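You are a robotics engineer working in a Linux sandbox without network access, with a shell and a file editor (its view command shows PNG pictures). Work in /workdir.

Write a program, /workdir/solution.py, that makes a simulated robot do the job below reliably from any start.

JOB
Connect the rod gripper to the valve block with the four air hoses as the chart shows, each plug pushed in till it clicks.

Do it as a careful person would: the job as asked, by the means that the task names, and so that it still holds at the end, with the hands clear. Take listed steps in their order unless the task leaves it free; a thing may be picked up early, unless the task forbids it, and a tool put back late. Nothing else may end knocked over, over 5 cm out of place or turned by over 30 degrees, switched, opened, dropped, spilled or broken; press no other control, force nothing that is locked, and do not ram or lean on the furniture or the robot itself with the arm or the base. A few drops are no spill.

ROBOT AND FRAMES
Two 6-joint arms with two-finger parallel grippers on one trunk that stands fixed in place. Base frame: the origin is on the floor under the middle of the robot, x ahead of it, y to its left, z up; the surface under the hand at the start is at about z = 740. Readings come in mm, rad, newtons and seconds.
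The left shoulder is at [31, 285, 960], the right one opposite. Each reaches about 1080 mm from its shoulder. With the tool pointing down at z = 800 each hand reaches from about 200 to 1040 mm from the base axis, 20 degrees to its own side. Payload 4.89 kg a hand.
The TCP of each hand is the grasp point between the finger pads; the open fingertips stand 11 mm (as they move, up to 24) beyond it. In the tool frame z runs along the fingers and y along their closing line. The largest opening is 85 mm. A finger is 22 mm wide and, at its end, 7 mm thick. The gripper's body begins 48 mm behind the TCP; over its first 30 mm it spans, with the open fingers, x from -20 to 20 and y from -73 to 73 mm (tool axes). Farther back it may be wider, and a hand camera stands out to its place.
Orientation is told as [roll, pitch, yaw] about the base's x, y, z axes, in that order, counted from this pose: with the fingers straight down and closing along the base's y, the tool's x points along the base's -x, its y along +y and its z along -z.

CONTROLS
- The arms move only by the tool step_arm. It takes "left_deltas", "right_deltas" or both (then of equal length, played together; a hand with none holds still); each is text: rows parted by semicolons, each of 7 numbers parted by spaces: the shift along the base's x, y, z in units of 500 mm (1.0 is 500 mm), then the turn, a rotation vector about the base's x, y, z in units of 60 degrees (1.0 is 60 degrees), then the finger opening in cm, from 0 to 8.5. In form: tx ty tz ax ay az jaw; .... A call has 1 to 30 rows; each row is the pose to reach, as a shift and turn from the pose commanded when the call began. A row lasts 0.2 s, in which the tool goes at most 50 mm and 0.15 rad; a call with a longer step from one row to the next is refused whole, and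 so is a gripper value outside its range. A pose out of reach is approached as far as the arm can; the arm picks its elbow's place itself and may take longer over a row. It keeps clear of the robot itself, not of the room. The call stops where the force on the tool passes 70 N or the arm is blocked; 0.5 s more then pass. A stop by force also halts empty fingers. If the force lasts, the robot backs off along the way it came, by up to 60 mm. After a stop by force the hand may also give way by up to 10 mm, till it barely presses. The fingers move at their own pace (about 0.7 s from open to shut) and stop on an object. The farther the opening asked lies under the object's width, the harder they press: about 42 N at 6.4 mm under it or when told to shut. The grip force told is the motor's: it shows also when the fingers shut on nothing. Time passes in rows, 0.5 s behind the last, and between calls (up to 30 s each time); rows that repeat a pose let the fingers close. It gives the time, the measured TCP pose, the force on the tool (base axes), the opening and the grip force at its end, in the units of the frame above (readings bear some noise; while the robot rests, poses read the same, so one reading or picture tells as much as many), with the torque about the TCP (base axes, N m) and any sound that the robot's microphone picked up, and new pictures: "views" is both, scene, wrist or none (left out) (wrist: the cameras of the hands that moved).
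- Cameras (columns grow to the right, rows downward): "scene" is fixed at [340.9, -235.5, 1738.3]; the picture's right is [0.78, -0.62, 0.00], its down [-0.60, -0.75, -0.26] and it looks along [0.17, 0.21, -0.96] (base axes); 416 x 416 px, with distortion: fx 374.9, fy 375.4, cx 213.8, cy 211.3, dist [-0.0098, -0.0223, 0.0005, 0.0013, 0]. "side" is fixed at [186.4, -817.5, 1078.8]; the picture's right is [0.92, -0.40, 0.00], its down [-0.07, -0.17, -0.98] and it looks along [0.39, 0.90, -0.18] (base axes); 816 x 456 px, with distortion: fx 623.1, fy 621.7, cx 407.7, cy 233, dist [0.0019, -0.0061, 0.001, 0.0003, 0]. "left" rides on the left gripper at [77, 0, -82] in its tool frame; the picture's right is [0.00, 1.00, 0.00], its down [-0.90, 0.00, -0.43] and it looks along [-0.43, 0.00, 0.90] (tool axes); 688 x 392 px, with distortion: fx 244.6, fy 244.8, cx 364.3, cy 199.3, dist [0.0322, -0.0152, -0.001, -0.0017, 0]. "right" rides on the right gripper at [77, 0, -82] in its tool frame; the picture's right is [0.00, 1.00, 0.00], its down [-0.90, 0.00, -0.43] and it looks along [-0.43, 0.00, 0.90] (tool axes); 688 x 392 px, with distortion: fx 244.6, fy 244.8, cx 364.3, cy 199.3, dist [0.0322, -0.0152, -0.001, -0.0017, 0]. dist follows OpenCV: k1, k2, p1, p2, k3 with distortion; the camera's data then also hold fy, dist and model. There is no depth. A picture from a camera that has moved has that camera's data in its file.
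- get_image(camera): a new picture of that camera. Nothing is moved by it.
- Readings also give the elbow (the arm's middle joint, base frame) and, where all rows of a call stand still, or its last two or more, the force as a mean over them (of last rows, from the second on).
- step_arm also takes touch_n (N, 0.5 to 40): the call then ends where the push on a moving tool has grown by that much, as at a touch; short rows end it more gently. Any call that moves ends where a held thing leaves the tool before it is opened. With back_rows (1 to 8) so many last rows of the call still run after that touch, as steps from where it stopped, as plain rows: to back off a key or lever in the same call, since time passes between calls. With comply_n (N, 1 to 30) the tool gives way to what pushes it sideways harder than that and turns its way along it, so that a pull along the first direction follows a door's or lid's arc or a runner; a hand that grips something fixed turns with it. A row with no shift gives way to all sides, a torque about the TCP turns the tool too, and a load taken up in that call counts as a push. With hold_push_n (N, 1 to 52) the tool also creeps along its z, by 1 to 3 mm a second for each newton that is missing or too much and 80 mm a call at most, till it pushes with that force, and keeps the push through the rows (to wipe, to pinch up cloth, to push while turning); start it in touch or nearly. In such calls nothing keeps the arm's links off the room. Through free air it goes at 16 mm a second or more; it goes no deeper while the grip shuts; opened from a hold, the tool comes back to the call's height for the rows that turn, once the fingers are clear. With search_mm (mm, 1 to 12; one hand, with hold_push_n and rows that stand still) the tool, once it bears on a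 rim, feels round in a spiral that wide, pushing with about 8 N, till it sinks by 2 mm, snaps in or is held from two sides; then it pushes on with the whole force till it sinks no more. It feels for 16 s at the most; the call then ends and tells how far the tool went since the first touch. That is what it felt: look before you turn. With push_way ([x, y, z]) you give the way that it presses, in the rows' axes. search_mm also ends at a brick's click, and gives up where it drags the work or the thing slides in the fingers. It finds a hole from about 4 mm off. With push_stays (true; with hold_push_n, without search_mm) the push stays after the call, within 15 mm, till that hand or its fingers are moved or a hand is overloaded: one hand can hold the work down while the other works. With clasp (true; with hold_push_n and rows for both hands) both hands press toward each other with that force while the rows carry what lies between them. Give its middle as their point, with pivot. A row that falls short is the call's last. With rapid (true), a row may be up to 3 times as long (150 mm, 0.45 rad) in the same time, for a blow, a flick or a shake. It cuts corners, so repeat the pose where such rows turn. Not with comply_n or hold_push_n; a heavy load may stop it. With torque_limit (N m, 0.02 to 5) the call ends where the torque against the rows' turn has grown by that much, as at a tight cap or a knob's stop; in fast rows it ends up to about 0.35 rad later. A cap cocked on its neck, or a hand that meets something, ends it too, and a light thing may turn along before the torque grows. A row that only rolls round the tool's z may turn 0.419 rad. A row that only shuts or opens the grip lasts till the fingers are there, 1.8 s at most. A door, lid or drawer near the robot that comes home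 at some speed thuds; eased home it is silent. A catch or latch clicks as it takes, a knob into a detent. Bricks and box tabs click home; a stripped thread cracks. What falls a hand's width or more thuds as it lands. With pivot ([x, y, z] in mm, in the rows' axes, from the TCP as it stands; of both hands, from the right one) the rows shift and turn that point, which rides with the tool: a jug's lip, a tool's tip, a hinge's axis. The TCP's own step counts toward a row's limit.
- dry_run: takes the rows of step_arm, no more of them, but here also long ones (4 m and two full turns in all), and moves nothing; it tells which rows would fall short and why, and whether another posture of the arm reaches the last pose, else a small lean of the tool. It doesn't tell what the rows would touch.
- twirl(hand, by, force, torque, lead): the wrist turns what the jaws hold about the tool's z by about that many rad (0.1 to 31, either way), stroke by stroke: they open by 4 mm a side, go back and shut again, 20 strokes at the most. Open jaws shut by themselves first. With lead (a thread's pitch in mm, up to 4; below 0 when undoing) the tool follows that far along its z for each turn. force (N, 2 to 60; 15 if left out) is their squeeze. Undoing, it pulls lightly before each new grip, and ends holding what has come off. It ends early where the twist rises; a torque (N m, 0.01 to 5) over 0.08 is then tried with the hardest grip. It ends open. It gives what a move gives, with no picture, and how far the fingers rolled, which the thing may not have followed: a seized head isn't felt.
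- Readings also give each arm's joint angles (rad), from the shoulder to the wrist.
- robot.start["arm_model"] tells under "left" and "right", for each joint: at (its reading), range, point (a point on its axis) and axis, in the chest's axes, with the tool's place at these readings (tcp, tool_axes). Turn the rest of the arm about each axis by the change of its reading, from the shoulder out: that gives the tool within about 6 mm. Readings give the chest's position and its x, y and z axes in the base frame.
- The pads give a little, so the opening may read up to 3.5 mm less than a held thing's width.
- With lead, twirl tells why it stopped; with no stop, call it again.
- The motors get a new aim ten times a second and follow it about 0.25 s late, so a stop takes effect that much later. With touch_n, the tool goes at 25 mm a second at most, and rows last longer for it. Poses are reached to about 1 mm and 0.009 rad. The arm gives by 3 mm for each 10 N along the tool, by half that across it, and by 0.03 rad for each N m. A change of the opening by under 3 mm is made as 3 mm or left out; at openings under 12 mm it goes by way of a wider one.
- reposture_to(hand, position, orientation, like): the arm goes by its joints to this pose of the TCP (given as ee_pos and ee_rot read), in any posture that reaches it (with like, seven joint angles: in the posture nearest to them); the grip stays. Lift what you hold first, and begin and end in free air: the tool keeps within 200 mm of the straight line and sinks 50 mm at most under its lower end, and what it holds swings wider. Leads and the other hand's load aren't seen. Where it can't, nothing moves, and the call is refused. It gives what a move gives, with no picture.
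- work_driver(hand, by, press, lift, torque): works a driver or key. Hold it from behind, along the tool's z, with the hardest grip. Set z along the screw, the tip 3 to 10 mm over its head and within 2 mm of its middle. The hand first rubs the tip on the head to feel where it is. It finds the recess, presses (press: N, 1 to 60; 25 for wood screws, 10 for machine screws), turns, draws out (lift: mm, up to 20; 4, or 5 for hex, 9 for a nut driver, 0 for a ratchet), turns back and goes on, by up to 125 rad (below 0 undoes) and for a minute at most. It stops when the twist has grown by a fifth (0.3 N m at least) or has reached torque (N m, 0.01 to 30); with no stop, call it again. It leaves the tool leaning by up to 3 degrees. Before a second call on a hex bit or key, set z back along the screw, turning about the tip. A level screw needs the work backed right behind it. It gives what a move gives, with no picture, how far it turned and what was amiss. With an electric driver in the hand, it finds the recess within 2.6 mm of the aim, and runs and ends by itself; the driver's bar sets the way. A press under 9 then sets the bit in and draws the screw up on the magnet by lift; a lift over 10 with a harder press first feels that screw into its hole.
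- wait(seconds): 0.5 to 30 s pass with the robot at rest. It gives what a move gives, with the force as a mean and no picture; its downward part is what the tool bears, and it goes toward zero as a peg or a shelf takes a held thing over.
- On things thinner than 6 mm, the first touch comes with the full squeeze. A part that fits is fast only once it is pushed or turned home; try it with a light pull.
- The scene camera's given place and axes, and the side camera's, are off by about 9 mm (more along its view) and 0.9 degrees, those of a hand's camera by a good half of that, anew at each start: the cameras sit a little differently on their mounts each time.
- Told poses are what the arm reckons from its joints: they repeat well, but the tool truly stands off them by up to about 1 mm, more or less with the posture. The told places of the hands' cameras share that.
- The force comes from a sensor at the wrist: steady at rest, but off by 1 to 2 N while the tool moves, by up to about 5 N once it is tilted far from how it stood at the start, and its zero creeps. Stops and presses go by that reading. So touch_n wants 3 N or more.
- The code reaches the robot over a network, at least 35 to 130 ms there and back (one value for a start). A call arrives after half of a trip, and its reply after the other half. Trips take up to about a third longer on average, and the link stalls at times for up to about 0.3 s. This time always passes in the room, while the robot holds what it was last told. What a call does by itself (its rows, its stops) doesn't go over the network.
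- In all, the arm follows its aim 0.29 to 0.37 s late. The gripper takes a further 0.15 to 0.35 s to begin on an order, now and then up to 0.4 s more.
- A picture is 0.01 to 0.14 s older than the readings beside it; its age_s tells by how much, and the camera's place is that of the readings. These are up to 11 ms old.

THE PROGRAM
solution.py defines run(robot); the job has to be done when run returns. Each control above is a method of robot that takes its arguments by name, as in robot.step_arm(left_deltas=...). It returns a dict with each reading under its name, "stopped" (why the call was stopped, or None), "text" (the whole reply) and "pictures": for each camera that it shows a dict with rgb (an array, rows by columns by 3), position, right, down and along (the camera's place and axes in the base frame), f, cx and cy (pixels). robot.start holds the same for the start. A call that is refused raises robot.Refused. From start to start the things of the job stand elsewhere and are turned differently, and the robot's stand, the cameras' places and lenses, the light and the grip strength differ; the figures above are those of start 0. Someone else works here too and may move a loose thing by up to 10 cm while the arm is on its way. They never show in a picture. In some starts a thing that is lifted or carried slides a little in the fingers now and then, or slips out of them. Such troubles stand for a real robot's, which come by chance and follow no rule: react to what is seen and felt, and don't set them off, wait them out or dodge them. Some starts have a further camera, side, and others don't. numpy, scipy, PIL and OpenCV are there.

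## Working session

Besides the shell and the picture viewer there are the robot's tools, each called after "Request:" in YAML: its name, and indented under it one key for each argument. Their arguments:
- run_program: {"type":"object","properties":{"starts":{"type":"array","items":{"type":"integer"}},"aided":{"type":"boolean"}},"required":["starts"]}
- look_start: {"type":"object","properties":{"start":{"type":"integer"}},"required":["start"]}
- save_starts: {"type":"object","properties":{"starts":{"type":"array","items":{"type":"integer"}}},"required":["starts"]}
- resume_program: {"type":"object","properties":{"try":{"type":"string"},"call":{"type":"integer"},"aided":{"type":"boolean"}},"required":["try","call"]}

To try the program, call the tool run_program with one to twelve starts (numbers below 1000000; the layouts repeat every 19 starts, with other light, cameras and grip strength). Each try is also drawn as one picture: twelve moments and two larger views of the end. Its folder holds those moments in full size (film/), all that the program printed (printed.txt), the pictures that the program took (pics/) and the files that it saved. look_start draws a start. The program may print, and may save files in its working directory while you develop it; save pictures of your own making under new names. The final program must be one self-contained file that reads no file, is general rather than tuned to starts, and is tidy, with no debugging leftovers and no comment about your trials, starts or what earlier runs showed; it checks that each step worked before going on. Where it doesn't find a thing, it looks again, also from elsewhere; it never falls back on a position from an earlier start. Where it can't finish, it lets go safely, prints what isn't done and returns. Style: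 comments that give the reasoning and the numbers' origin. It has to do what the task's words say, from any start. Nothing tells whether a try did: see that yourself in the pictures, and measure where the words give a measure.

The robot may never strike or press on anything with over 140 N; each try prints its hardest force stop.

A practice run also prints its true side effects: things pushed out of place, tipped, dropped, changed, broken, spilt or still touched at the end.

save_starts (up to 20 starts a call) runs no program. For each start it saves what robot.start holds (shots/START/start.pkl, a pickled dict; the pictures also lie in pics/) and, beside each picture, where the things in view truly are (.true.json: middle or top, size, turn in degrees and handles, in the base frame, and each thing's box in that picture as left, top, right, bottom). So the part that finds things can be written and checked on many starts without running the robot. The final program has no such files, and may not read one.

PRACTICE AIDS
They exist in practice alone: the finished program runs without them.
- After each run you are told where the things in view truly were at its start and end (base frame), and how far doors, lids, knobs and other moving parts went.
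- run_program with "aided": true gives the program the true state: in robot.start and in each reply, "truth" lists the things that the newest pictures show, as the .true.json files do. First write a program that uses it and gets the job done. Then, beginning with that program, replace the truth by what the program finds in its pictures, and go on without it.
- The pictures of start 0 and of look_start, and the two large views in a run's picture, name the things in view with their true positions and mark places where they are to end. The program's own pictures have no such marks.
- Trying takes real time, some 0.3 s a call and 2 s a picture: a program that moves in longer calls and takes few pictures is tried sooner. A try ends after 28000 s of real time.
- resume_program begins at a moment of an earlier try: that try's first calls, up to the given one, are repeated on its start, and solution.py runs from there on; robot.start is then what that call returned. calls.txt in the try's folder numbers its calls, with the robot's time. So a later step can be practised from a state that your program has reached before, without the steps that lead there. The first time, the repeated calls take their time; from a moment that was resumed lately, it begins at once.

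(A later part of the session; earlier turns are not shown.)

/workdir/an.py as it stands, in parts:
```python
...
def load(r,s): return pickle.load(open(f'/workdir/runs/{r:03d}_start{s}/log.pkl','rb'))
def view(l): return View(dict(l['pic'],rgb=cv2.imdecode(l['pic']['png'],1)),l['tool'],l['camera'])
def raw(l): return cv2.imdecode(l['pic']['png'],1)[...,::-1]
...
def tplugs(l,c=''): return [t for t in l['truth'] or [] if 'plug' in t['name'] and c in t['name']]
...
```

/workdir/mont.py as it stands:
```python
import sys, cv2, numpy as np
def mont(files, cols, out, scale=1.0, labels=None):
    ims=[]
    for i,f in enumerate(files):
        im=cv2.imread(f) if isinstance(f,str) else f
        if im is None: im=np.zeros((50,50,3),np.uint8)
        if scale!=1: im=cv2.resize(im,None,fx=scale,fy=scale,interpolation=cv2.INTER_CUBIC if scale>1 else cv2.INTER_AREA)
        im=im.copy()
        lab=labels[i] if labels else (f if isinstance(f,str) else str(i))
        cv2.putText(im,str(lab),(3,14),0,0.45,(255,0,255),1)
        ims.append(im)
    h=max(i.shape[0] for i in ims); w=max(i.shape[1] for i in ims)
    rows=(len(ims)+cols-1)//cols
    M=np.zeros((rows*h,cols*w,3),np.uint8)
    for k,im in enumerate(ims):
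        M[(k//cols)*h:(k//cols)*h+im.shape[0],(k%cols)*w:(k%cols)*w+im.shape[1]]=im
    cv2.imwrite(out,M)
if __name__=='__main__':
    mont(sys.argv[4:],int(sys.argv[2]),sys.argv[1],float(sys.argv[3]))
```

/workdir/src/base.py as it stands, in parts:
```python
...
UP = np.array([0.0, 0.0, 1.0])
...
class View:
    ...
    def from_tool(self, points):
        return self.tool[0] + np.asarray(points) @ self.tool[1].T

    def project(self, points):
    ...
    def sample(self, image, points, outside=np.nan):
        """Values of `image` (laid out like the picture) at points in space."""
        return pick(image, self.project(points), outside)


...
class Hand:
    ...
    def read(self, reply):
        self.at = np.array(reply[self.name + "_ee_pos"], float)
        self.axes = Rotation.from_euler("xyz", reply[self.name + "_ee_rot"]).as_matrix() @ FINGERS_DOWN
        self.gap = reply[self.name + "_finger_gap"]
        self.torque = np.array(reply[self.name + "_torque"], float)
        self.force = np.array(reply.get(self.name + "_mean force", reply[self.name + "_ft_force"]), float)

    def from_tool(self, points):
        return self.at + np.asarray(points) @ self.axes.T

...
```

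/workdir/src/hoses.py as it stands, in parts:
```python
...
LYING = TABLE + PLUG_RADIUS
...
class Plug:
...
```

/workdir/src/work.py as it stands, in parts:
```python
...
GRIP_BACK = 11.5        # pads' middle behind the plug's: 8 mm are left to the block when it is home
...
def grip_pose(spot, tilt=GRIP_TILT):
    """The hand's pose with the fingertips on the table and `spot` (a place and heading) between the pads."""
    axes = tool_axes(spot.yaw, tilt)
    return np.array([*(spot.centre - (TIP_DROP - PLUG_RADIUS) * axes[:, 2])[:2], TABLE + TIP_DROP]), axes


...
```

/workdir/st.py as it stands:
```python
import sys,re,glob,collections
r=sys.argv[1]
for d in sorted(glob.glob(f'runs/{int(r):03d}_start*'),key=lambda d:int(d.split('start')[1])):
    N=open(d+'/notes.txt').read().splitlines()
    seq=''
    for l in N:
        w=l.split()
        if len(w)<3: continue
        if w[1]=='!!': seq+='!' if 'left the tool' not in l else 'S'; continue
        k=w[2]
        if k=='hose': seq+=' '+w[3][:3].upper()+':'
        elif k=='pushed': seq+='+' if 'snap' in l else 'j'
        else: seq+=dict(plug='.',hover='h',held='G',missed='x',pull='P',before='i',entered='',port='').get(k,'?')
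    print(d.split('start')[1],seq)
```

Request:
run_program:
  starts: [0,1,2,3,4,6,11,12,13,15,17,18]
  aided: true

```text
start 0: the program ran to its end; ended at 512 s after 354 calls; force stops 0; side effects: none; picture: runs/013_start0/film.png
truly, at the start (base frame, mm): blue air hose middle [420.0, -87.0, 745.0]; blue hose plug middle [552.0, -45.0, 747.0], turned -82.0 degrees; blue hose plug middle [553.0, -92.0, 747.0], turned -81.0 degrees; yellow air hose middle [499.0, 233.0, 743.0]; yellow hose plug middle [634.0, 217.0, 747.0], turned -106.0 degrees; yellow hose plug middle [623.0, 176.0, 747.0], turned -106.0 degrees; red air hose middle [435.0, 65.0, 743.0]; red hose plug middle [569.0, 40.0, 747.0], turned -109.0 degrees; red hose plug middle [555.0, 0.0, 747.0], turned -109.0 degrees; black air hose middle [455.0, -151.0, 745.0]; black hose plug middle [582.0, -194.0, 747.0], turned -117.0 degrees; black hose plug middle [573.0, -210.0, 747.0], turned -109.0 degrees; hose chart middle [896.0, -37.0, 928.0], turned -87.0 degrees
truly, at the end (base frame, mm): blue air hose middle [546.0, -39.0, 765.0]; blue hose plug middle [657.0, 118.0, 786.0], turned -87.0 degrees; blue hose plug middle [657.0, -181.0, 786.0], turned -90.0 degrees; yellow air hose middle [528.0, -11.0, 765.0]; yellow hose plug middle [657.0, 81.0, 786.0], turned -89.0 degrees; yellow hose plug middle [657.0, -105.0, 786.0], turned -90.0 degrees; red air hose middle [543.0, -73.0, 763.0]; red hose plug middle [657.0, 43.0, 786.0], turned -89.0 degrees; red hose plug middle [657.0, -219.0, 786.0], turned -91.0 degrees; black air hose middle [541.0, -98.0, 767.0]; black hose plug middle [620.0, -241.0, 747.0], turned -135.0 degrees; black hose plug middle [657.0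, 4.0, 786.0], turned -89.0 degrees
Not connected: the black hose at the right block

start 1: the program ran to its end; ended at 414 s after 280 calls; force stops 0; side effects: none; picture: runs/013_start1/film.png
truly, at the start (base frame, mm): blue air hose middle [461.0, -104.0, 745.0]; blue hose plug middle [597.0, -100.0, 747.0], turned -97.0 degrees; blue hose plug middle [591.0, -141.0, 747.0], turned -98.0 degrees; yellow air hose middle [409.0, 173.0, 743.0]; yellow hose plug middle [534.0, 120.0, 747.0], turned -122.0 degrees; yellow hose plug middle [512.0, 84.0, 747.0], turned -122.0 degrees; red air hose middle [455.0, -43.0, 745.0]; red hose plug middle [588.0, -8.0, 747.0], turned -84.0 degrees; red hose plug middle [589.0, -48.0, 747.0], turned -83.0 degrees; black air hose middle [380.0, -224.0, 743.0]; black hose plug middle [515.0, -229.0, 747.0], turned -101.0 degrees; black hose plug middle [507.0, -270.0, 747.0], turned -101.0 degrees; hose chart middle [890.0, 65.0, 928.0], turned -85.0 degrees
truly, at the end (base frame, mm): blue air hose middle [546.0, -30.0, 763.0]; blue hose plug middle [657.0, 119.0, 786.0], turned -90.0 degrees; blue hose plug middle [657.0, -181.0, 786.0], turned -91.0 degrees; yellow air hose middle [528.0, -12.0, 766.0]; yellow hose plug middle [657.0, 81.0, 786.0], turned -89.0 degrees; yellow hose plug middle [657.0, -105.0, 786.0], turned -90.0 degrees; red air hose middle [500.0, -31.0, 754.0]; red hose plug middle [657.0, 43.0, 786.0], turned -89.0 degrees; red hose plug middle [529.0, -187.0, 779.0], turned -137.0 degrees; black air hose middle [526.0, -68.0, 767.0]; black hose plug middle [657.0, 5.0, 786.0], turned -90.0 degrees; black hose plug middle [657.0, -143.0, 786.0], turned -90.0 degrees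; hose chart middle [890.0, 65.0, 928.0], turned -85.0 degrees
Not connected: the red hose at the right block

start 2: the program ran to its end; ended at 490 s after 334 calls; force stops 1, the hardest at 91 N; side effects: none; picture: runs/013_start2/film.png
truly, at the start (base frame, mm): blue air hose middle [320.0, -156.0, 746.0]; blue hose plug middle [438.0, -115.0, 747.0], turned -62.0 degrees; blue hose plug middle [460.0, -150.0, 747.0], turned -63.0 degrees; yellow air hose middle [364.0, 203.0, 743.0]; yellow hose plug middle [484.0, 139.0, 747.0], turned -127.0 degrees; yellow hose plug middle [458.0, 105.0, 747.0], turned -127.0 degrees; red air hose middle [308.0, -8.0, 743.0]; red hose plug middle [439.0, 28.0, 747.0], turned -84.0 degrees; red hose plug middle [444.0, -14.0, 747.0], turned -84.0 degrees; black air hose middle [266.0, -218.0, 743.0]; black hose plug middle [391.0, -200.0, 747.0], turned -95.0 degrees; black hose plug middle [408.0, -233.0, 747.0], turned -90.0 degrees; hose chart middle [799.0, -80.0, 928.0], turned -86.0 degrees
truly, at the end (base frame, mm): blue air hose middle [446.0, -33.0, 764.0]; blue hose plug middle [556.0, 118.0, 786.0], turned -87.0 degrees; blue hose plug middle [556.0, -181.0, 786.0], turned -91.0 degrees; yellow air hose middle [428.0, -12.0, 767.0]; yellow hose plug middle [557.0, 81.0, 786.0], turned -89.0 degrees; yellow hose plug middle [557.0, -105.0, 786.0], turned -90.0 degrees; red air hose middle [450.0, -54.0, 767.0]; red hose plug middle [555.0, 43.0, 786.0], turned -90.0 degrees; red hose plug middle [557.0, -219.0, 786.0], turned -90.0 degrees; black air hose middle [426.0, -68.0, 767.0]; black hose plug middle [557.0, 5.0, 786.0], turned -90.0 degrees; black hose plug middle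 [556.0, -143.0, 786.0], turned -90.0 degrees
All four hoses are connected.

start 3: the program ran to its end; ended at 704 s after 460 calls; force stops 0; side effects: none; picture: runs/013_start3/film.png
truly, at the start (base frame, mm): blue air hose middle [333.0, 21.0, 743.0]; blue hose plug middle [453.0, 61.0, 747.0], turned -85.0 degrees; blue hose plug middle [471.0, 44.0, 747.0], turned -75.0 degrees; yellow air hose middle [341.0, 288.0, 743.0]; yellow hose plug middle [476.0, 298.0, 747.0], turned -95.0 degrees; yellow hose plug middle [473.0, 256.0, 747.0], turned -95.0 degrees; red air hose middle [344.0, 174.0, 745.0]; red hose plug middle [474.0, 174.0, 748.0], turned 96.0 degrees; red hose plug middle [449.0, 100.0, 747.0], turned 51.0 degrees; black air hose middle [315.0, -103.0, 743.0]; black hose plug middle [434.0, -38.0, 747.0], turned -70.0 degrees; black hose plug middle [448.0, -78.0, 747.0], turned -70.0 degrees; hose chart middle [846.0, 98.0, 928.0], turned -91.0 degrees
truly, at the end (base frame, mm): blue air hose middle [496.0, 120.0, 763.0]; blue hose plug middle [607.0, 269.0, 786.0], turned -90.0 degrees; blue hose plug middle [607.0, -31.0, 786.0], turned -90.0 degrees; yellow air hose middle [479.0, 139.0, 764.0]; yellow hose plug middle [607.0, 231.0, 786.0], turned -89.0 degrees; yellow hose plug middle [607.0, 45.0, 786.0], turned -90.0 degrees; red air hose middle [332.0, 480.0, 746.0]; red hose plug middle [461.0, 438.0, 749.0], turned 76.0 degrees; red hose plug middle [445.0, 423.0, 748.0], turned 52.0 degrees; black air hose middle [476.0, 83.0, 766.0]; black hose plug middle [607.0, 155.0, 786.0], turned -90.0 degrees; black hose plug middle [607.0, 7.0, 786.0], turned -90.0 degrees
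Stopped: dev cap
Not connected: the red hose at the left block, the red hose at the right block

start 4: the program ran to its end; ended at 394 s after 252 calls; force stops 0; side effects: none; picture: runs/013_start4/film.png
truly, at the start (base frame, mm): blue air hose middle [413.0, -36.0, 748.0]; blue hose plug middle [552.0, -32.0, 747.0], turned -96.0 degrees; blue hose plug middle [537.0, -92.0, 747.0], turned -105.0 degrees; yellow air hose middle [392.0, 222.0, 743.0]; yellow hose plug middle [523.0, 186.0, 747.0], turned -114.0 degrees; yellow hose plug middle [505.0, 148.0, 747.0], turned -114.0 degrees; red air hose middle [404.0, -9.0, 743.0]; red hose plug middle [519.0, 63.0, 747.0], turned -65.0 degrees; red hose plug middle [522.0, 48.0, 747.0], turned -54.0 degrees; black air hose middle [476.0, -203.0, 743.0]; black hose plug middle [605.0, -242.0, 747.0], turned -115.0 degrees; black hose plug middle [587.0, -280.0, 747.0], turned -115.0 degrees; hose chart middle [825.0, -82.0, 928.0], turned -93.0 degrees
truly, at the end (base frame, mm): blue air hose middle [497.0, 7.0, 767.0]; blue hose plug middle [607.0, 168.0, 786.0], turned -88.0 degrees; blue hose plug middle [607.0, -131.0, 786.0], turned -90.0 degrees; yellow air hose middle [478.0, 39.0, 766.0]; yellow hose plug middle [607.0, 131.0, 786.0], turned -90.0 degrees; yellow hose plug middle [607.0, -55.0, 786.0], turned -90.0 degrees; red air hose middle [490.0, -27.0, 764.0]; red hose plug middle [607.0, 93.0, 786.0], turned -90.0 degrees; red hose plug middle [607.0, -169.0, 786.0], turned -91.0 degrees; black air hose middle [476.0, -17.0, 769.0]; black hose plug middle [607.0, 55.0, 786.0], turned -90.0 degrees; black hose plug middle [607.0, -93.0, 786.0], turned -90.0 degrees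; hose chart middle [825.0, -82.0, 928.0], turned -93.0 degrees
All four hoses are connected.

start 6: the program ran to its end; ended at 386 s after 270 calls; force stops 0; side effects: none; picture: runs/013_start6/film.png
truly, at the start (base frame, mm): blue air hose middle [377.0, 35.0, 743.0]; blue hose plug middle [495.0, 101.0, 747.0], turned -70.0 degrees; blue hose plug middle [509.0, 62.0, 747.0], turned -70.0 degrees; yellow air hose middle [416.0, 338.0, 743.0]; yellow hose plug middle [540.0, 393.0, 747.0], turned -75.0 degrees; yellow hose plug middle [551.0, 352.0, 747.0], turned -75.0 degrees; red air hose middle [382.0, 194.0, 743.0]; red hose plug middle [517.0, 189.0, 747.0], turned -101.0 degrees; red hose plug middle [509.0, 147.0, 747.0], turned -101.0 degrees; black air hose middle [286.0, -147.0, 743.0]; black hose plug middle [404.0, -81.0, 747.0], turned -70.0 degrees; black hose plug middle [419.0, -121.0, 747.0], turned -70.0 degrees; hose chart middle [807.0, 158.0, 928.0], turned -89.0 degrees
truly, at the end (base frame, mm): blue air hose middle [446.0, 108.0, 767.0]; blue hose plug middle [557.0, 268.0, 786.0], turned -88.0 degrees; blue hose plug middle [557.0, -31.0, 786.0], turned -90.0 degrees; yellow air hose middle [427.0, 138.0, 769.0]; yellow hose plug middle [557.0, 231.0, 786.0], turned -89.0 degrees; yellow hose plug middle [556.0, 45.0, 786.0], turned -91.0 degrees; red air hose middle [440.0, 75.0, 764.0]; red hose plug middle [557.0, 193.0, 786.0], turned -90.0 degrees; red hose plug middle [557.0, -69.0, 786.0], turned -92.0 degrees; black air hose middle [426.0, 82.0, 767.0]; black hose plug middle [557.0, 155.0, 786.0], turned -90.0 degrees; black hose plug middle [557.0, 7.0, 786.0], turned -90.0 degrees
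All four hoses are connected.

start 11: the program ran to its end; ended at 331 s after 224 calls; force stops 0; side effects: none; picture: runs/013_start11/film.png
truly, at the start (base frame, mm): blue air hose middle [353.0, -16.0, 743.0]; blue hose plug middle [462.0, 64.0, 747.0], turned -63.0 degrees; blue hose plug middle [481.0, 26.0, 747.0], turned -63.0 degrees; yellow air hose middle [377.0, 327.0, 743.0]; yellow hose plug middle [511.0, 347.0, 747.0], turned -90.0 degrees; yellow hose plug middle [511.0, 305.0, 747.0], turned -90.0 degrees; red air hose middle [425.0, 132.0, 743.0]; red hose plug middle [520.0, 229.0, 747.0], turned -53.0 degrees; red hose plug middle [546.0, 195.0, 747.0], turned -53.0 degrees; black air hose middle [439.0, -193.0, 743.0]; black hose plug middle [561.0, -133.0, 747.0], turned -73.0 degrees; black hose plug middle [573.0, -173.0, 747.0], turned -73.0 degrees; hose chart middle [835.0, 207.0, 928.0], turned -82.0 degrees
truly, at the end (base frame, mm): blue air hose middle [496.0, 108.0, 768.0]; blue hose plug middle [607.0, 268.0, 786.0], turned -89.0 degrees; blue hose plug middle [607.0, -31.0, 786.0], turned -90.0 degrees; yellow air hose middle [478.0, 138.0, 767.0]; yellow hose plug middle [607.0, 231.0, 786.0], turned -90.0 degrees; yellow hose plug middle [607.0, 45.0, 786.0], turned -90.0 degrees; red air hose middle [491.0, 74.0, 765.0]; red hose plug middle [607.0, 193.0, 786.0], turned -90.0 degrees; red hose plug middle [607.0, -69.0, 786.0], turned -91.0 degrees; black air hose middle [476.0, 83.0, 770.0]; black hose plug middle [607.0, 155.0, 786.0], turned -90.0 degrees; black hose plug middle [607.0, 7.0, 786.0], turned -90.0 degrees; hose chart middle [835.0, 207.0, 928.0], turned -82.0 degrees
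All four hoses are connected.

start 12: the program ran to its end; ended at 435 s after 284 calls; force stops 0; side effects: none; picture: runs/013_start12/film.png
truly, at the start (base frame, mm): blue air hose middle [521.0, -51.0, 743.0]; blue hose plug middle [655.0, -70.0, 747.0], turned -107.0 degrees; blue hose plug middle [642.0, -110.0, 747.0], turned -107.0 degrees; yellow air hose middle [535.0, 239.0, 743.0]; yellow hose plug middle [655.0, 303.0, 747.0], turned -70.0 degrees; yellow hose plug middle [669.0, 264.0, 747.0], turned -70.0 degrees; red air hose middle [524.0, 129.0, 743.0]; red hose plug middle [649.0, 181.0, 747.0], turned -76.0 degrees; red hose plug middle [659.0, 140.0, 747.0], turned -76.0 degrees; black air hose middle [407.0, -248.0, 743.0]; black hose plug middle [517.0, -169.0, 747.0], turned -63.0 degrees; black hose plug middle [536.0, -207.0, 747.0], turned -63.0 degrees; hose chart middle [928.0, -49.0, 928.0], turned -92.0 degrees
truly, at the end (base frame, mm): blue air hose middle [599.0, 1.0, 766.0]; blue hose plug middle [706.0, 168.0, 786.0], turned -86.0 degrees; blue hose plug middle [706.0, -131.0, 786.0], turned -91.0 degrees; yellow air hose middle [578.0, 38.0, 766.0]; yellow hose plug middle [707.0, 131.0, 786.0], turned -89.0 degrees; yellow hose plug middle [707.0, -55.0, 785.0], turned -91.0 degrees; red air hose middle [594.0, -14.0, 769.0]; red hose plug middle [707.0, 93.0, 786.0], turned -89.0 degrees; red hose plug middle [707.0, -169.0, 786.0], turned -91.0 degrees; black air hose middle [590.0, -61.0, 763.0]; black hose plug middle [707.0, 54.0, 786.0], turned -89.0 degrees; black hose plug middle [707.0, -93.0, 786.0], turned -90.0 degrees; hose chart middle [928.0, -49.0, 928.0], turned -92.0 degrees
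All four hoses are connected.

start 13: the program ran to its end; ended at 306 s after 205 calls; force stops 0; side effects: none; picture: runs/013_start13/film.png
truly, at the start (base frame, mm): blue air hose middle [437.0, -193.0, 743.0]; blue hose plug middle [549.0, -117.0, 747.0], turned -65.0 degrees; blue hose plug middle [567.0, -155.0, 747.0], turned -65.0 degrees; yellow air hose middle [532.0, 67.0, 743.0]; yellow hose plug middle [654.0, 131.0, 747.0], turned -71.0 degrees; yellow hose plug middle [663.0, 91.0, 747.0], turned -70.0 degrees; red air hose middle [522.0, -54.0, 745.0]; red hose plug middle [633.0, 6.0, 747.0], turned 125.0 degrees; red hose plug middle [652.0, -23.0, 749.0], turned 96.0 degrees; black air hose middle [432.0, -301.0, 743.0]; black hose plug middle [553.0, -241.0, 747.0], turned -73.0 degrees; black hose plug middle [565.0, -281.0, 747.0], turned -73.0 degrees
truly, at the end (base frame, mm): blue air hose middle [595.0, -91.0, 768.0]; blue hose plug middle [707.0, 68.0, 786.0], turned -88.0 degrees; blue hose plug middle [707.0, -231.0, 786.0], turned -90.0 degrees; yellow air hose middle [578.0, -62.0, 770.0]; yellow hose plug middle [707.0, 31.0, 786.0], turned -89.0 degrees; yellow hose plug middle [707.0, -155.0, 786.0], turned -90.0 degrees; red air hose middle [591.0, -125.0, 767.0]; red hose plug middle [707.0, -269.0, 786.0], turned 89.0 degrees; red hose plug middle [707.0, -7.0, 786.0], turned 90.0 degrees; black air hose middle [576.0, -118.0, 768.0]; black hose plug middle [707.0, -45.0, 786.0], turned -90.0 degrees; black hose plug middle [707.0, -193.0, 786.0], turned -90.0 degrees
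All four hoses are connected.

start 15: the program ran to its end; ended at 486 s after 301 calls; force stops 0; side effects: none; picture: runs/013_start15/film.png
truly, at the start (base frame, mm): blue air hose middle [400.0, -10.0, 746.0]; blue hose plug middle [545.0, -11.0, 749.0], turned -104.0 degrees; blue hose plug middle [503.0, -109.0, 747.0], turned -120.0 degrees; yellow air hose middle [512.0, 351.0, 743.0]; yellow hose plug middle [648.0, 363.0, 747.0], turned -94.0 degrees; yellow hose plug middle [645.0, 321.0, 747.0], turned -94.0 degrees; red air hose middle [431.0, -36.0, 745.0]; red hose plug middle [524.0, 69.0, 747.0], turned -50.0 degrees; red hose plug middle [554.0, 19.0, 747.0], turned -56.0 degrees; black air hose middle [523.0, -222.0, 743.0]; black hose plug middle [655.0, -193.0, 747.0], turned -87.0 degrees; black hose plug middle [657.0, -235.0, 747.0], turned -87.0 degrees; hose chart middle [833.0, 90.0, 928.0], turned -92.0 degrees
truly, at the end (base frame, mm): blue air hose middle [536.0, 84.0, 771.0]; blue hose plug middle [607.0, 219.0, 786.0], turned -91.0 degrees; blue hose plug middle [607.0, -81.0, 786.0], turned 89.0 degrees; yellow air hose middle [479.0, 87.0, 765.0]; yellow hose plug middle [607.0, 181.0, 786.0], turned -90.0 degrees; yellow hose plug middle [607.0, -5.0, 786.0], turned -91.0 degrees; red air hose middle [491.0, -1.0, 761.0]; red hose plug middle [607.0, 142.0, 786.0], turned -88.0 degrees; red hose plug middle [607.0, -119.0, 786.0], turned -91.0 degrees; black air hose middle [476.0, 33.0, 768.0]; black hose plug middle [607.0, 105.0, 786.0], turned -90.0 degrees; black hose plug middle [607.0, -43.0, 786.0], turned -90.0 degrees; hose chart middle [833.0, 90.0, 928.0], turned -92.0 degrees
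All four hoses are connected.

start 17: the program ran to its end; ended at 351 s after 231 calls; force stops 0; side effects: none; picture: runs/013_start17/film.png
truly, at the start (base frame, mm): blue air hose middle [389.0, -154.0, 745.0]; blue hose plug middle [523.0, -148.0, 747.0], turned 95.0 degrees; blue hose plug middle [510.0, -189.0, 749.0], turned 69.0 degrees; yellow air hose middle [379.0, 201.0, 743.0]; yellow hose plug middle [508.0, 159.0, 747.0], turned -117.0 degrees; yellow hose plug middle [489.0, 121.0, 747.0], turned -117.0 degrees; red air hose middle [419.0, -36.0, 743.0]; red hose plug middle [536.0, 34.0, 747.0], turned -67.0 degrees; red hose plug middle [551.0, -4.0, 747.0], turned -67.0 degrees; black air hose middle [448.0, -349.0, 743.0]; black hose plug middle [568.0, -286.0, 747.0], turned -71.0 degrees; black hose plug middle [582.0, -326.0, 747.0], turned -71.0 degrees; hose chart middle [838.0, -57.0, 928.0], turned -90.0 degrees
truly, at the end (base frame, mm): blue air hose middle [513.0, -46.0, 782.0]; blue hose plug middle [607.0, 118.0, 786.0], turned 93.0 degrees; blue hose plug middle [607.0, -181.0, 786.0], turned 88.0 degrees; yellow air hose middle [480.0, -4.0, 762.0]; yellow hose plug middle [607.0, 81.0, 786.0], turned -90.0 degrees; yellow hose plug middle [607.0, -105.0, 786.0], turned -91.0 degrees; red air hose middle [495.0, -78.0, 774.0]; red hose plug middle [607.0, 43.0, 786.0], turned -89.0 degrees; red hose plug middle [607.0, -219.0, 786.0], turned -91.0 degrees; black air hose middle [475.0, -73.0, 784.0]; black hose plug middle [607.0, 5.0, 786.0], turned -90.0 degrees; black hose plug middle [607.0, -143.0, 786.0], turned -90.0 degrees
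All four hoses are connected.

start 18: the program ran to its end; ended at 448 s after 298 calls; force stops 0; side effects: none; picture: runs/013_start18/film.png
truly, at the start (base frame, mm): blue air hose middle [478.0, -143.0, 743.0]; blue hose plug middle [610.0, -109.0, 747.0], turned -85.0 degrees; blue hose plug middle [613.0, -151.0, 747.0], turned -85.0 degrees; yellow air hose middle [490.0, 173.0, 745.0]; yellow hose plug middle [619.0, 156.0, 749.0], turned 89.0 degrees; yellow hose plug middle [611.0, 120.0, 747.0], turned 63.0 degrees; red air hose middle [530.0, 82.0, 743.0]; red hose plug middle [657.0, 45.0, 747.0], turned -116.0 degrees; red hose plug middle [651.0, 17.0, 747.0], turned -111.0 degrees; black air hose middle [564.0, -342.0, 743.0]; black hose plug middle [699.0, -333.0, 747.0], turned -95.0 degrees; black hose plug middle [696.0, -375.0, 747.0], turned -95.0 degrees; hose chart middle [960.0, -85.0, 928.0], turned -88.0 degrees
truly, at the end (base frame, mm): blue air hose middle [596.0, -92.0, 768.0]; blue hose plug middle [707.0, 68.0, 786.0], turned -87.0 degrees; blue hose plug middle [707.0, -231.0, 786.0], turned -90.0 degrees; yellow air hose middle [579.0, -62.0, 768.0]; yellow hose plug middle [707.0, -155.0, 785.0], turned 91.0 degrees; yellow hose plug middle [707.0, 31.0, 786.0], turned 90.0 degrees; red air hose middle [591.0, -125.0, 764.0]; red hose plug middle [707.0, -7.0, 786.0], turned -90.0 degrees; red hose plug middle [707.0, -269.0, 786.0], turned -91.0 degrees; black air hose middle [576.0, -118.0, 768.0]; black hose plug middle [707.0, -45.0, 786.0], turned -89.0 degrees; black hose plug middle [707.0, -193.0, 786.0], turned -91.0 degrees
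All four hoses are connected.
```

```bash
cd /workdir && cp -r src src_v3; python3 st.py 13; grep -h "!!" runs/013_start*/notes.txt | cut -c1-150; grep -h " port " runs/013_start{2,4,6,11,12,13,15,17,18}/notes.txt | awk '{k=$4; n[k]++; s[k]+=$7; if(!(k in lo)||$7<lo[k])lo[k]=$7; if(!(k in a)||$8<a[k])a[k]=$8; if(!(k in b)||$8>b[k])b[k]=$8} END{for(k in n)print k,n[k],s[k]/n[k],lo[k],a[k],b[k]}'
```

```text
0  BLU:.hG.hGij+i+ RED:.hG.hGi+ij+ YEL:.hG.P.hGij+i+ BLA:.P.hG.ij+ BLA:. BLA:. BLA:. BLA:. BLA:. BLA:. BLA:. BLA:. BLA:. BLA:. BLA:. BLA:.Px.Px.Px.Px.Px
1  RED:.hG.hGi+ijjjjj BLU:.hG.hGij+i+ RED: YEL:.hG.hGij+i+ RED: BLA:.hG.hGij+i+ RED: RED: RED: RED: RED: RED: RED: RED: RED: RED:
2  RED:.hG.hGij+i+ BLU:.hG.P!x!.P.hGijjjj+i+ RED:.hGijjjjj RED:.P.hGi+ BLA:.hG.hGi+i+ YEL:.hG.P.hGi+ij+
3  RED:.hGiiijjjjj BLU:.P.hG.Px.hGij+i+ YEL:.hG.hGi+i+ BLA:.hG.h.h.h.hGi+i+ RED:.hGijjjjj RED:.P.P.P.P!.P!!!.P!.P!.P.P.P RED:.P!.P!.P!.P!.P!!.P.P
4  BLU:.hG.hGij+ij+ RED:.P.hG.hGi+i+ YEL:.hG.hGi+ij+ BLA:.P.P.hG.hGij+i+
6  BLU:.hG.hGij+ij+ RED:.hG.P.hG.hG.hGi+ij+ BLA:.hG.hGi+i+ YEL:.P.hG.hGi+ijjjj+
11  BLU:.hG.hGij+i+ RED:.hG.hGi+i+ YEL:.hG.hGi+ij+ BLA:.hG.P.hGij+i+
12  BLU:.hG.hGi+i+ BLA:.hG.hGi+iiii! BLA:.P.hGi+ RED:.P.P.hG.hGi+i+ YEL:.hG.hGi+ij+
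13  BLU:.hG.hGi+i+ RED:.hG.hGi+i+ BLA:.hG.hGi+i+ YEL:.hG.hGi+i+
15  RED:.hG.P.hGi+i+ BLU:.P.P.hGijj+ BLU:.hGi+ YEL:.P.hG.hGij+ij+ BLA:.P.hG.hGi+i+
17  RED:.hG.hGi+i+ YEL:.hG.hGi+i+ BLU:.hG.Pxij+ BLU:.hGi+ BLA:.hG.hGi+i+
18  BLU:.hG.hGi+i+ RED:.hG.Px.P.hGi+ij+ YEL:.hGiiijjjjj YEL:.hG.hGijj+ijj+ BLA:.P.hG.hGi+i+
126 !! ['overview', 'rise', 'go'] stopped None heard thud
82 !! ['pull_free', 'give_way', 'go'] stopped stopped in row 8 (left hand): the force on the tool passed its limit at 91 N (the readings are from afte
94 !! ['travel', 'give_way', 'go'] stopped None heard pop
349 !! ['travel', 'rise', 'go'] stopped fell short heard None
354 !! ['pull_free', 'travel', 'go'] stopped fell short heard None
356 !! ['travel', 'give_way', 'go'] stopped fell short heard None
357 !! ['look_down', 'travel', 'go'] stopped fell short heard None
363 !! ['pull_free', 'travel', 'go'] stopped fell short heard None
368 !! ['pull_free', 'travel', 'go'] stopped fell short heard None
416 !! ['pull_free', 'travel', 'go'] stopped fell short heard None
421 !! ['pull_free', 'travel', 'go'] stopped fell short heard None
426 !! ['pull_free', 'travel', 'go'] stopped fell short heard None
431 !! ['pull_free', 'travel', 'go'] stopped fell short heard None
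436 !! ['pull_free', 'travel', 'go'] stopped fell short heard None
438 !! ['travel', 'give_way', 'go'] stopped fell short heard None
red 20 0.909 0.05 -2.28 9.69
yellow 20 0.872 0.05 -0.59 9.69
black 20 0.829 0.07 -0.46 9.63
blue 20 0.9665 0.94 -0.88 1.01
```

```bash
cd /workdir && python3 - <<'E'
import re
for s in (1,2,3,6,12,18):
    N=open(f'runs/013_start{s}/notes.txt').read().splitlines()
    i=0
    while i<len(N):
        if ' before ' in N[i]:
            j=i
            while j<len(N) and N[j].split()[2] in('before','entered','pushed') : 
                j+=1
                if 'snap' in N[j-1]: break
            if j-i>5:
                w=N[i].split(); h=[l for l in N[:i] if ' held ' in l and w[3] in l and w[4] in l][-1]
                k=N.index(h)
                print('--',s,N[k-1][:150]); print(h)
                for l in N[i:j]: print('  ',re.sub(r' t\d+','',l))
            i=j
        else: i+=1
E
```

```text
-- 1 27 t34 hover red (589.8 -47.8 7 s0.96) (589.2 -47.8 8 s0.97) -0.94 0.05
30 t39 held red right tiperr[0.7 -0.2] pitch -3 740.10 13.50
   55 before red right tiperr[-3.7 7.7] pitch 23
   57 entered 3.21 [-10.0, 1.3, 0.8] [9.0, 10.0, 0.0]
   58 pushed 0 [0.5, 1.3] 10.57 [-12.4, -0.2, -4.0] [5.0, 27.0, -6.0] 
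   59 pushed 0 [0.4, -0.1] 17.87 [-13.3, -0.1, -2.7] [4.0, 23.0, -2.0] 
   61 pushed 7 [0.4, -1.0] 19.85 [-27.5, -3.8, 5.8] [5.0, 47.0, -7.0] 
   63 pushed 14 [-0.9, 1.0] 19.31 [-34.9, -1.0, 8.5] [15.0, 74.0, -7.0] 
   65 pushed -4 [-1.3, 3.5] 20.69 [-29.8, -2.5, -0.4] [12.0, 1.0, 0.0] 
-- 2 73 t101 hover blue (437.6 -115.3 28 s0.94) (437.3 -115.4 27 s0.97) -0.47 0.03
76 t106 held blue left tiperr[0.8 -0.2] pitch 0 740.20 13.70
   121 before blue left tiperr[1.3 3.0] pitch 6
   123 entered 3.39 [-8.6, 1.1, 0.2] [0.0, 4.0, 5.0]
   124 pushed 0 [0.4, 1.1] 6.82 [-21.0, 0.5, -0.6] [-1.0, 29.0, 6.0] 
   125 pushed 0 [0.6, 0.8] 8.13 [-26.7, -0.3, 0.9] [-3.0, 42.0, 3.0] 
   127 pushed 7 [0.5, 1.2] 8.56 [-31.4, 1.1, 5.6] [0.0, 35.0, 7.0] 
   129 pushed 14 [0.9, 3.1] 9.09 [-30.4, -1.3, 7.1] [3.0, 26.0, 3.0] 
   131 pushed -4 [0.5, 5.6] 12.99 [-18.4, -0.4, -8.6] [-3.0, 24.0, -1.0] snap
-- 2 157 t228 hover red (538.9 -72.9 -6 s0.96) (539.2 -72.6 -5 s0.96) 0.41 0.33
160 t234 held red right tiperr[0.9 0.4] pitch 0 739.60 13.70
   166 before red right tiperr[-2.5 12.6] pitch 28
   168 entered 3.41 [-10.5, -0.2, -0.1] [-8.0, 5.0, -7.0]
   169 pushed 0 [-0.1, 1.0] 10.48 [-12.8, 0.3, -4.1] [0.0, 8.0, -3.0] 
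   170 pushed 0 [0.0, -0.4] 17.28 [-14.6, -0.2, -4.2] [3.0, 7.0, -2.0] 
   172 pushed 7 [-0.1, -1.9] 19.49 [-26.2, -1.1, 0.9] [-1.0, 29.0, -2.0] 
   174 pushed 14 [-0.5, -1.6] 20.29 [-31.4, 0.2, 5.2] [-1.0, 34.0, -3.0] 
   176 pushed -4 [-0.4, 0.2] 21.17 [-32.2, -1.8, -2.8] [13.0, -89.0, -5.0] 
-- 3 27 t35 hover red (474.2 174.3 6 s0.97) (475.0 174.6 6 s0.98) 1.24 0.18
30 t41 held red right tiperr[-1.2 4.2] pitch 6 740.00 13.50
   42 before red right tiperr[-0.7 4.0] pitch 6
   44 entered 0.72 [-18.2, -1.7, 3.9] [-1.0, 15.0, -5.0]
   45 before red right tiperr[-1.6 5.1] pitch 7
   47 entered 1.08 [-18.5, -1.5, 2.9] [2.0, 17.0, -3.0]
   48 before red right tiperr[-1.2 4.4] pitch 7
   50 entered 4.70 [-8.0, -0.8, -0.3] [-2.0, 12.0, -1.0]
   51 pushed 0 [-0.3, -2.6] 7.68 [-23.0, -2.2, 1.1] [4.0, 39.0, -3.0] 
   52 pushed 0 [-1.1, -2.2] 9.72 [-27.8, -0.2, 0.5] [5.0, 45.0, 2.0] 
   54 pushed 7 [-1.2, -2.0] 11.54 [-27.9, -1.4, 4.3] [2.0, 41.0, -1.0] 
   56 pushed 14 [-1.7, -0.6] 12.02 [-32.9, 1.1, 6.2] [11.0, 38.0, 3.0] 
   58 pushed -4 [-1.3, 1.6] 12.96 [-28.4, 0.7, -4.4] [-1.0, 45.0, -2.0] 
-- 3 259 t382 hover red (473.0 -145.8 -18 s0.90) (474.8 -146.4 -18 s0.95) 2.93 0.00
262 t388 held red left tiperr[2.2 1.5] pitch 7 740.10 13.50
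   270 before red left tiperr[1.6 1.1] pitch 7
   272 entered 3.92 [-9.2, 0.2, -1.0] [-6.0, 15.0, -2.0]
   273 pushed 0 [0.1, 0.7] 6.55 [-26.4, 1.0, 2.3] [-6.0, 38.0, 1.0] 
   274 pushed 0 [0.5, 1.5] 7.06 [-32.2, 1.4, 2.1] [-6.0, 40.0, 2.0] 
   276 pushed 7 [1.1, 2.2] 7.06 [-34.4, -0.9, 4.9] [-4.0, 59.0, -2.0] 
   278 pushed 14 [0.8, 3.9] 9.23 [-28.2, -1.7, 1.0] [9.0, 38.0, 0.0] 
   280 pushed -4 [0.3, 4.2] 10.78 [-27.1, 1.2, -3.5] [-5.0, 51.0, 0.0] 
-- 6 221 t316 hover yellow (507.0 280.3 -5 s0.96) (507.1 280.2 -5 s0.97) 0.29 0.06
224 t322 held yellow right tiperr[-0.1 -0.2] pitch 0 740.20 13.70
   252 before yellow right tiperr[-0.5 2.3] pitch 6
   254 entered 4.37 [-7.1, -0.6, -2.0] [-10.0, 1.0, -4.0]
   255 pushed 0 [-0.2, 0.3] 7.84 [-21.8, -0.7, 1.0] [-6.0, 30.0, -4.0] 
   256 pushed 0 [-0.5, 0.7] 9.75 [-26.6, -1.1, 1.4] [-9.0, 36.0, -5.0] 
   258 pushed 7 [-0.8, 1.1] 11.42 [-28.1, 0.4, 4.7] [-4.0, 33.0, -3.0] 
   260 pushed 14 [-0.7, 2.7] 11.69 [-33.9, -0.7, 5.2] [-4.0, 28.0, -7.0] 
   262 pushed -4 [-1.0, 4.5] 15.95 [-17.8, 0.4, -7.3] [-1.0, 6.0, -2.0] snap
-- 12 85 t126 hover black (547.0 -199.3 -22 s0.98) (547.6 -200.1 -24 s0.98) 1.36 0.44
88 t132 held black right tiperr[-0.6 0.8] pitch 0 740.20 14.00
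   104 before black right tiperr[-2.4 8.7] pitch 19
   106 entered 2.25 [-13.2, -1.5, 2.2] [2.0, -10.0, -3.0]
   107 before black right tiperr[-2.8 10.0] pitch 21
   109 entered 2.21 [-12.9, -0.7, 2.5] [-18.0, -9.0, -7.0]
   110 before black right tiperr[-2.3 9.8] pitch 21
   112 entered 2.17 [-13.4, -0.5, 3.1] [-10.0, -1.0, -7.0]
   113 before black right tiperr[-2.1 9.9] pitch 21
   115 entered 2.41 [-13.4, -0.1, 1.8] [-21.0, -8.0, -8.0]
-- 18 141 t208 hover yellow (617.4 156.4 -1 s0.94) (618.6 156.0 0 s0.98) 1.74 0.31
144 t214 held yellow right tiperr[0.2 5.0] pitch 7 739.60 13.50
   153 before yellow right tiperr[-0.1 4.7] pitch 7
   155 entered 0.09 [-18.9, -3.1, 4.4] [1.0, 8.0, -9.0]
   156 before yellow right tiperr[0.2 5.2] pitch 7
   158 entered 0.71 [-16.6, -0.9, 3.9] [-5.0, 9.0, -3.0]
   159 before yellow right tiperr[-0.4 5.2] pitch 7
   161 entered 3.69 [-7.0, 0.9, -2.8] [0.0, 14.0, 3.0]
   162 pushed 0 [0.3, -3.5] 6.28 [-22.7, -0.7, 0.9] [-7.0, 30.0, -2.0] 
   163 pushed 0 [0.1, -3.2] 6.94 [-30.6, -0.8, 2.8] [-2.0, 43.0, -4.0] 
   165 pushed 7 [-0.2, -2.2] 7.13 [-32.6, -1.8, 4.3] [-6.0, 37.0, -5.0] 
   167 pushed 14 [-0.9, -0.7] 7.08 [-34.8, -0.9, 5.9] [4.0, 39.0, 2.0] 
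   169 pushed -4 [-1.2, 1.3] 9.51 [-21.9, 2.3, -5.0] [6.0, 53.0, 5.0] 
```

```bash
cd /workdir && cat > inh2.py <<'E'
exec(open('/workdir/an.py').read())
def samples(runs):
    for r in runs:
        for d in sorted(glob.glob(f'/workdir/runs/{r:03d}_start*')):
            s=int(d.split('start')[1]); L=load(r,s)
            for l in L['views']:
                if 'tag' not in l or not l['truth']: continue
                at_,ax=l['tool']; tip=at_+ax@l['tip']; fw=-ax[:,0]*[1,1,0]; fw/=np.linalg.norm(fw)
                T=tplugs(l)
                if not T: continue
                t=min(T,key=lambda t:np.linalg.norm(tip-21*fw-t['centre'])); p=np.radians(t['tilt']-90)
                if np.linalg.norm(tip-21*fw-t['centre'])>15: continue
                u=np.cos(p)*fw+np.sin(p)*UP
                l.update(run=r,start=s,colour=t['name'].split()[0],c=(t['centre']-at_)@ax,u=u@ax,pitch=t['tilt']-90)
                yield l
if __name__=='__main__':
    S=list(samples([12,13])); pickle.dump(S,open('inh.pkl','wb')); print(len(S))
    ims=[];labs=[]
    for s,n in ((1,30),(1,55),(2,160),(2,166),(12,88),(12,104),(6,224),(6,252),(3,30),(3,42),(18,144),(18,153),(11,40),(13,40),(17,200),(4,200)):
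        l=min([l for l in S if l['run']==13 and l['start']==s],key=lambda l:abs(l['n']-n)); v=view(l)
        c=v.project(v.from_tool([-12,0,18])).round().astype(int)
        im=np.ascontiguousarray(raw(l)[c[1]-55:c[1]+55,c[0]-40:c[0]+40][::-1,::-1]); im=cv2.resize(im,None,fx=2.2,fy=2.2,interpolation=cv2.INTER_CUBIC)
        for a in (-21,-16,-1,9,21):
            q=(c+[39.5,54.5]-v.project(v.from_tool(l['c']+a*l['u'])))*2.2
            cv2.line(im,(0,int(q[1])),(14,int(q[1])),(0,255,0))
        ims.append(im); labs.append(f"{s} {l['tag'][0]} p{l['pitch']}")
    mont(ims,8,'v/a.png',1,labs)
E
python3 inh2.py
```

```text
369
```

View /workdir/v/a.png

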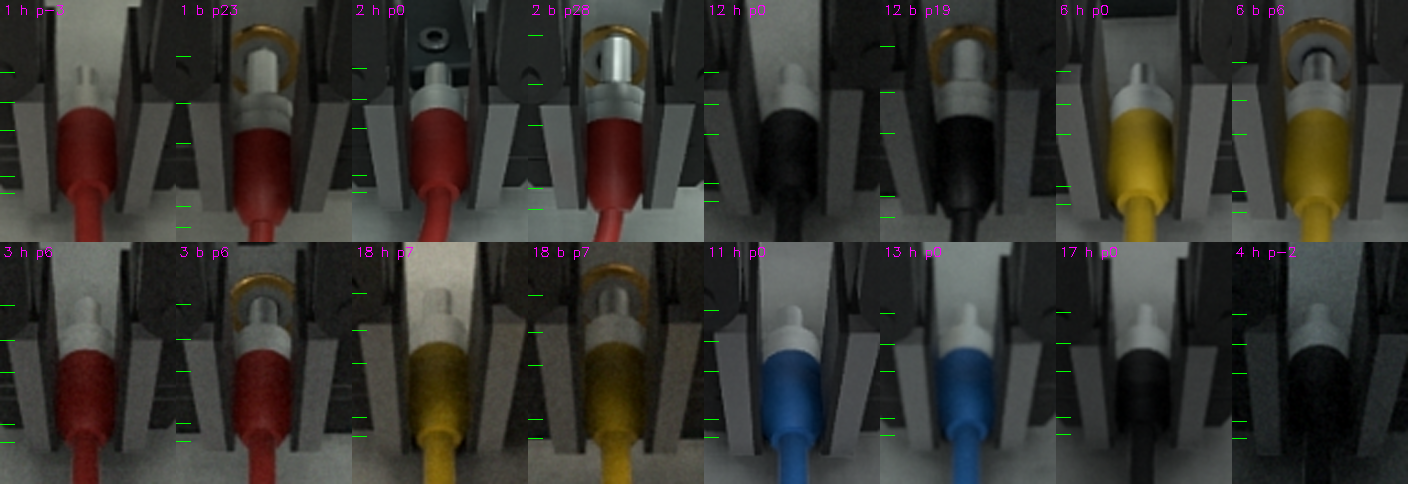

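```bash
cd /workdir && cat > inh3.py <<'E'
exec(open('/workdir/an.py').read())
S=[l for l in pickle.load(open('inh.pkl','rb'))]
S=[l for l in S if l['tag']=='held']
# strip in the plane through the nominal plug's axis, square to the line of sight
at0,ax0=grip_pose(Plug([-GRIP_BACK,0,LYING],0))
C0=([0,0,LYING]-at0)@ax0; U0=np.array([1.,0,0])@ax0
def strip(v,cam):
    ray=C0-cam[0]; ray/=np.linalg.norm(ray); side=np.array([0,1.,0]); w=U0-ray*(U0@ray); w/=np.linalg.norm(w)
    s=np.arange(-28,32.1,0.25); y=np.arange(-9,9.1,0.25)
    P=C0+s[:,None,None]*w+y[None,:,None]*side
    return s,y,v.sample(v.rgb,v.from_tool(P)),ray,w
def along(p,cam,ray,w):
    d=p-cam[0]; return (d@w)/(d@ray)*((C0-cam[0])@ray)
R=[];ims=[]
for l in S:
    v=view(l); cam=l['camera']; s,y,im,ray,w=strip(v,cam)
    n=np.cross(l['u'],[0,1,0]); n*=np.sign(n@w)
    tf=along(l['c']-1*l['u']+7*n,cam,ray,w); tt=along(l['c']+21*l['u']+3.5*n,cam,ray,w)
    R.append((l,im,tf,tt))
pickle.dump((s,y,[(dict(colour=l['colour'],pitch=l['pitch'],start=l['start'],n=l['n'],run=l['run'],c=l['c'],u=l['u'],camera=l['camera']),im,a,b) for l,im,a,b in R]),open('strips.pkl','wb'))
sel=R[::5][:36]
for l,im,a,b in sel:
    o=np.clip(im*255/np.percentile(im,99),0,255).astype(np.uint8)[::-1,:,::-1].copy()
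    for t in(a,b): k=int((32-t)*4); cv2.line(o,(0,k),(8,k),(0,255,0))
    ims.append(o)
mont(ims,18,'v/a.png',1,[str(r[0]['pitch']) for r in sel])
E
python3 inh3.py
```

```text
(no output)
```

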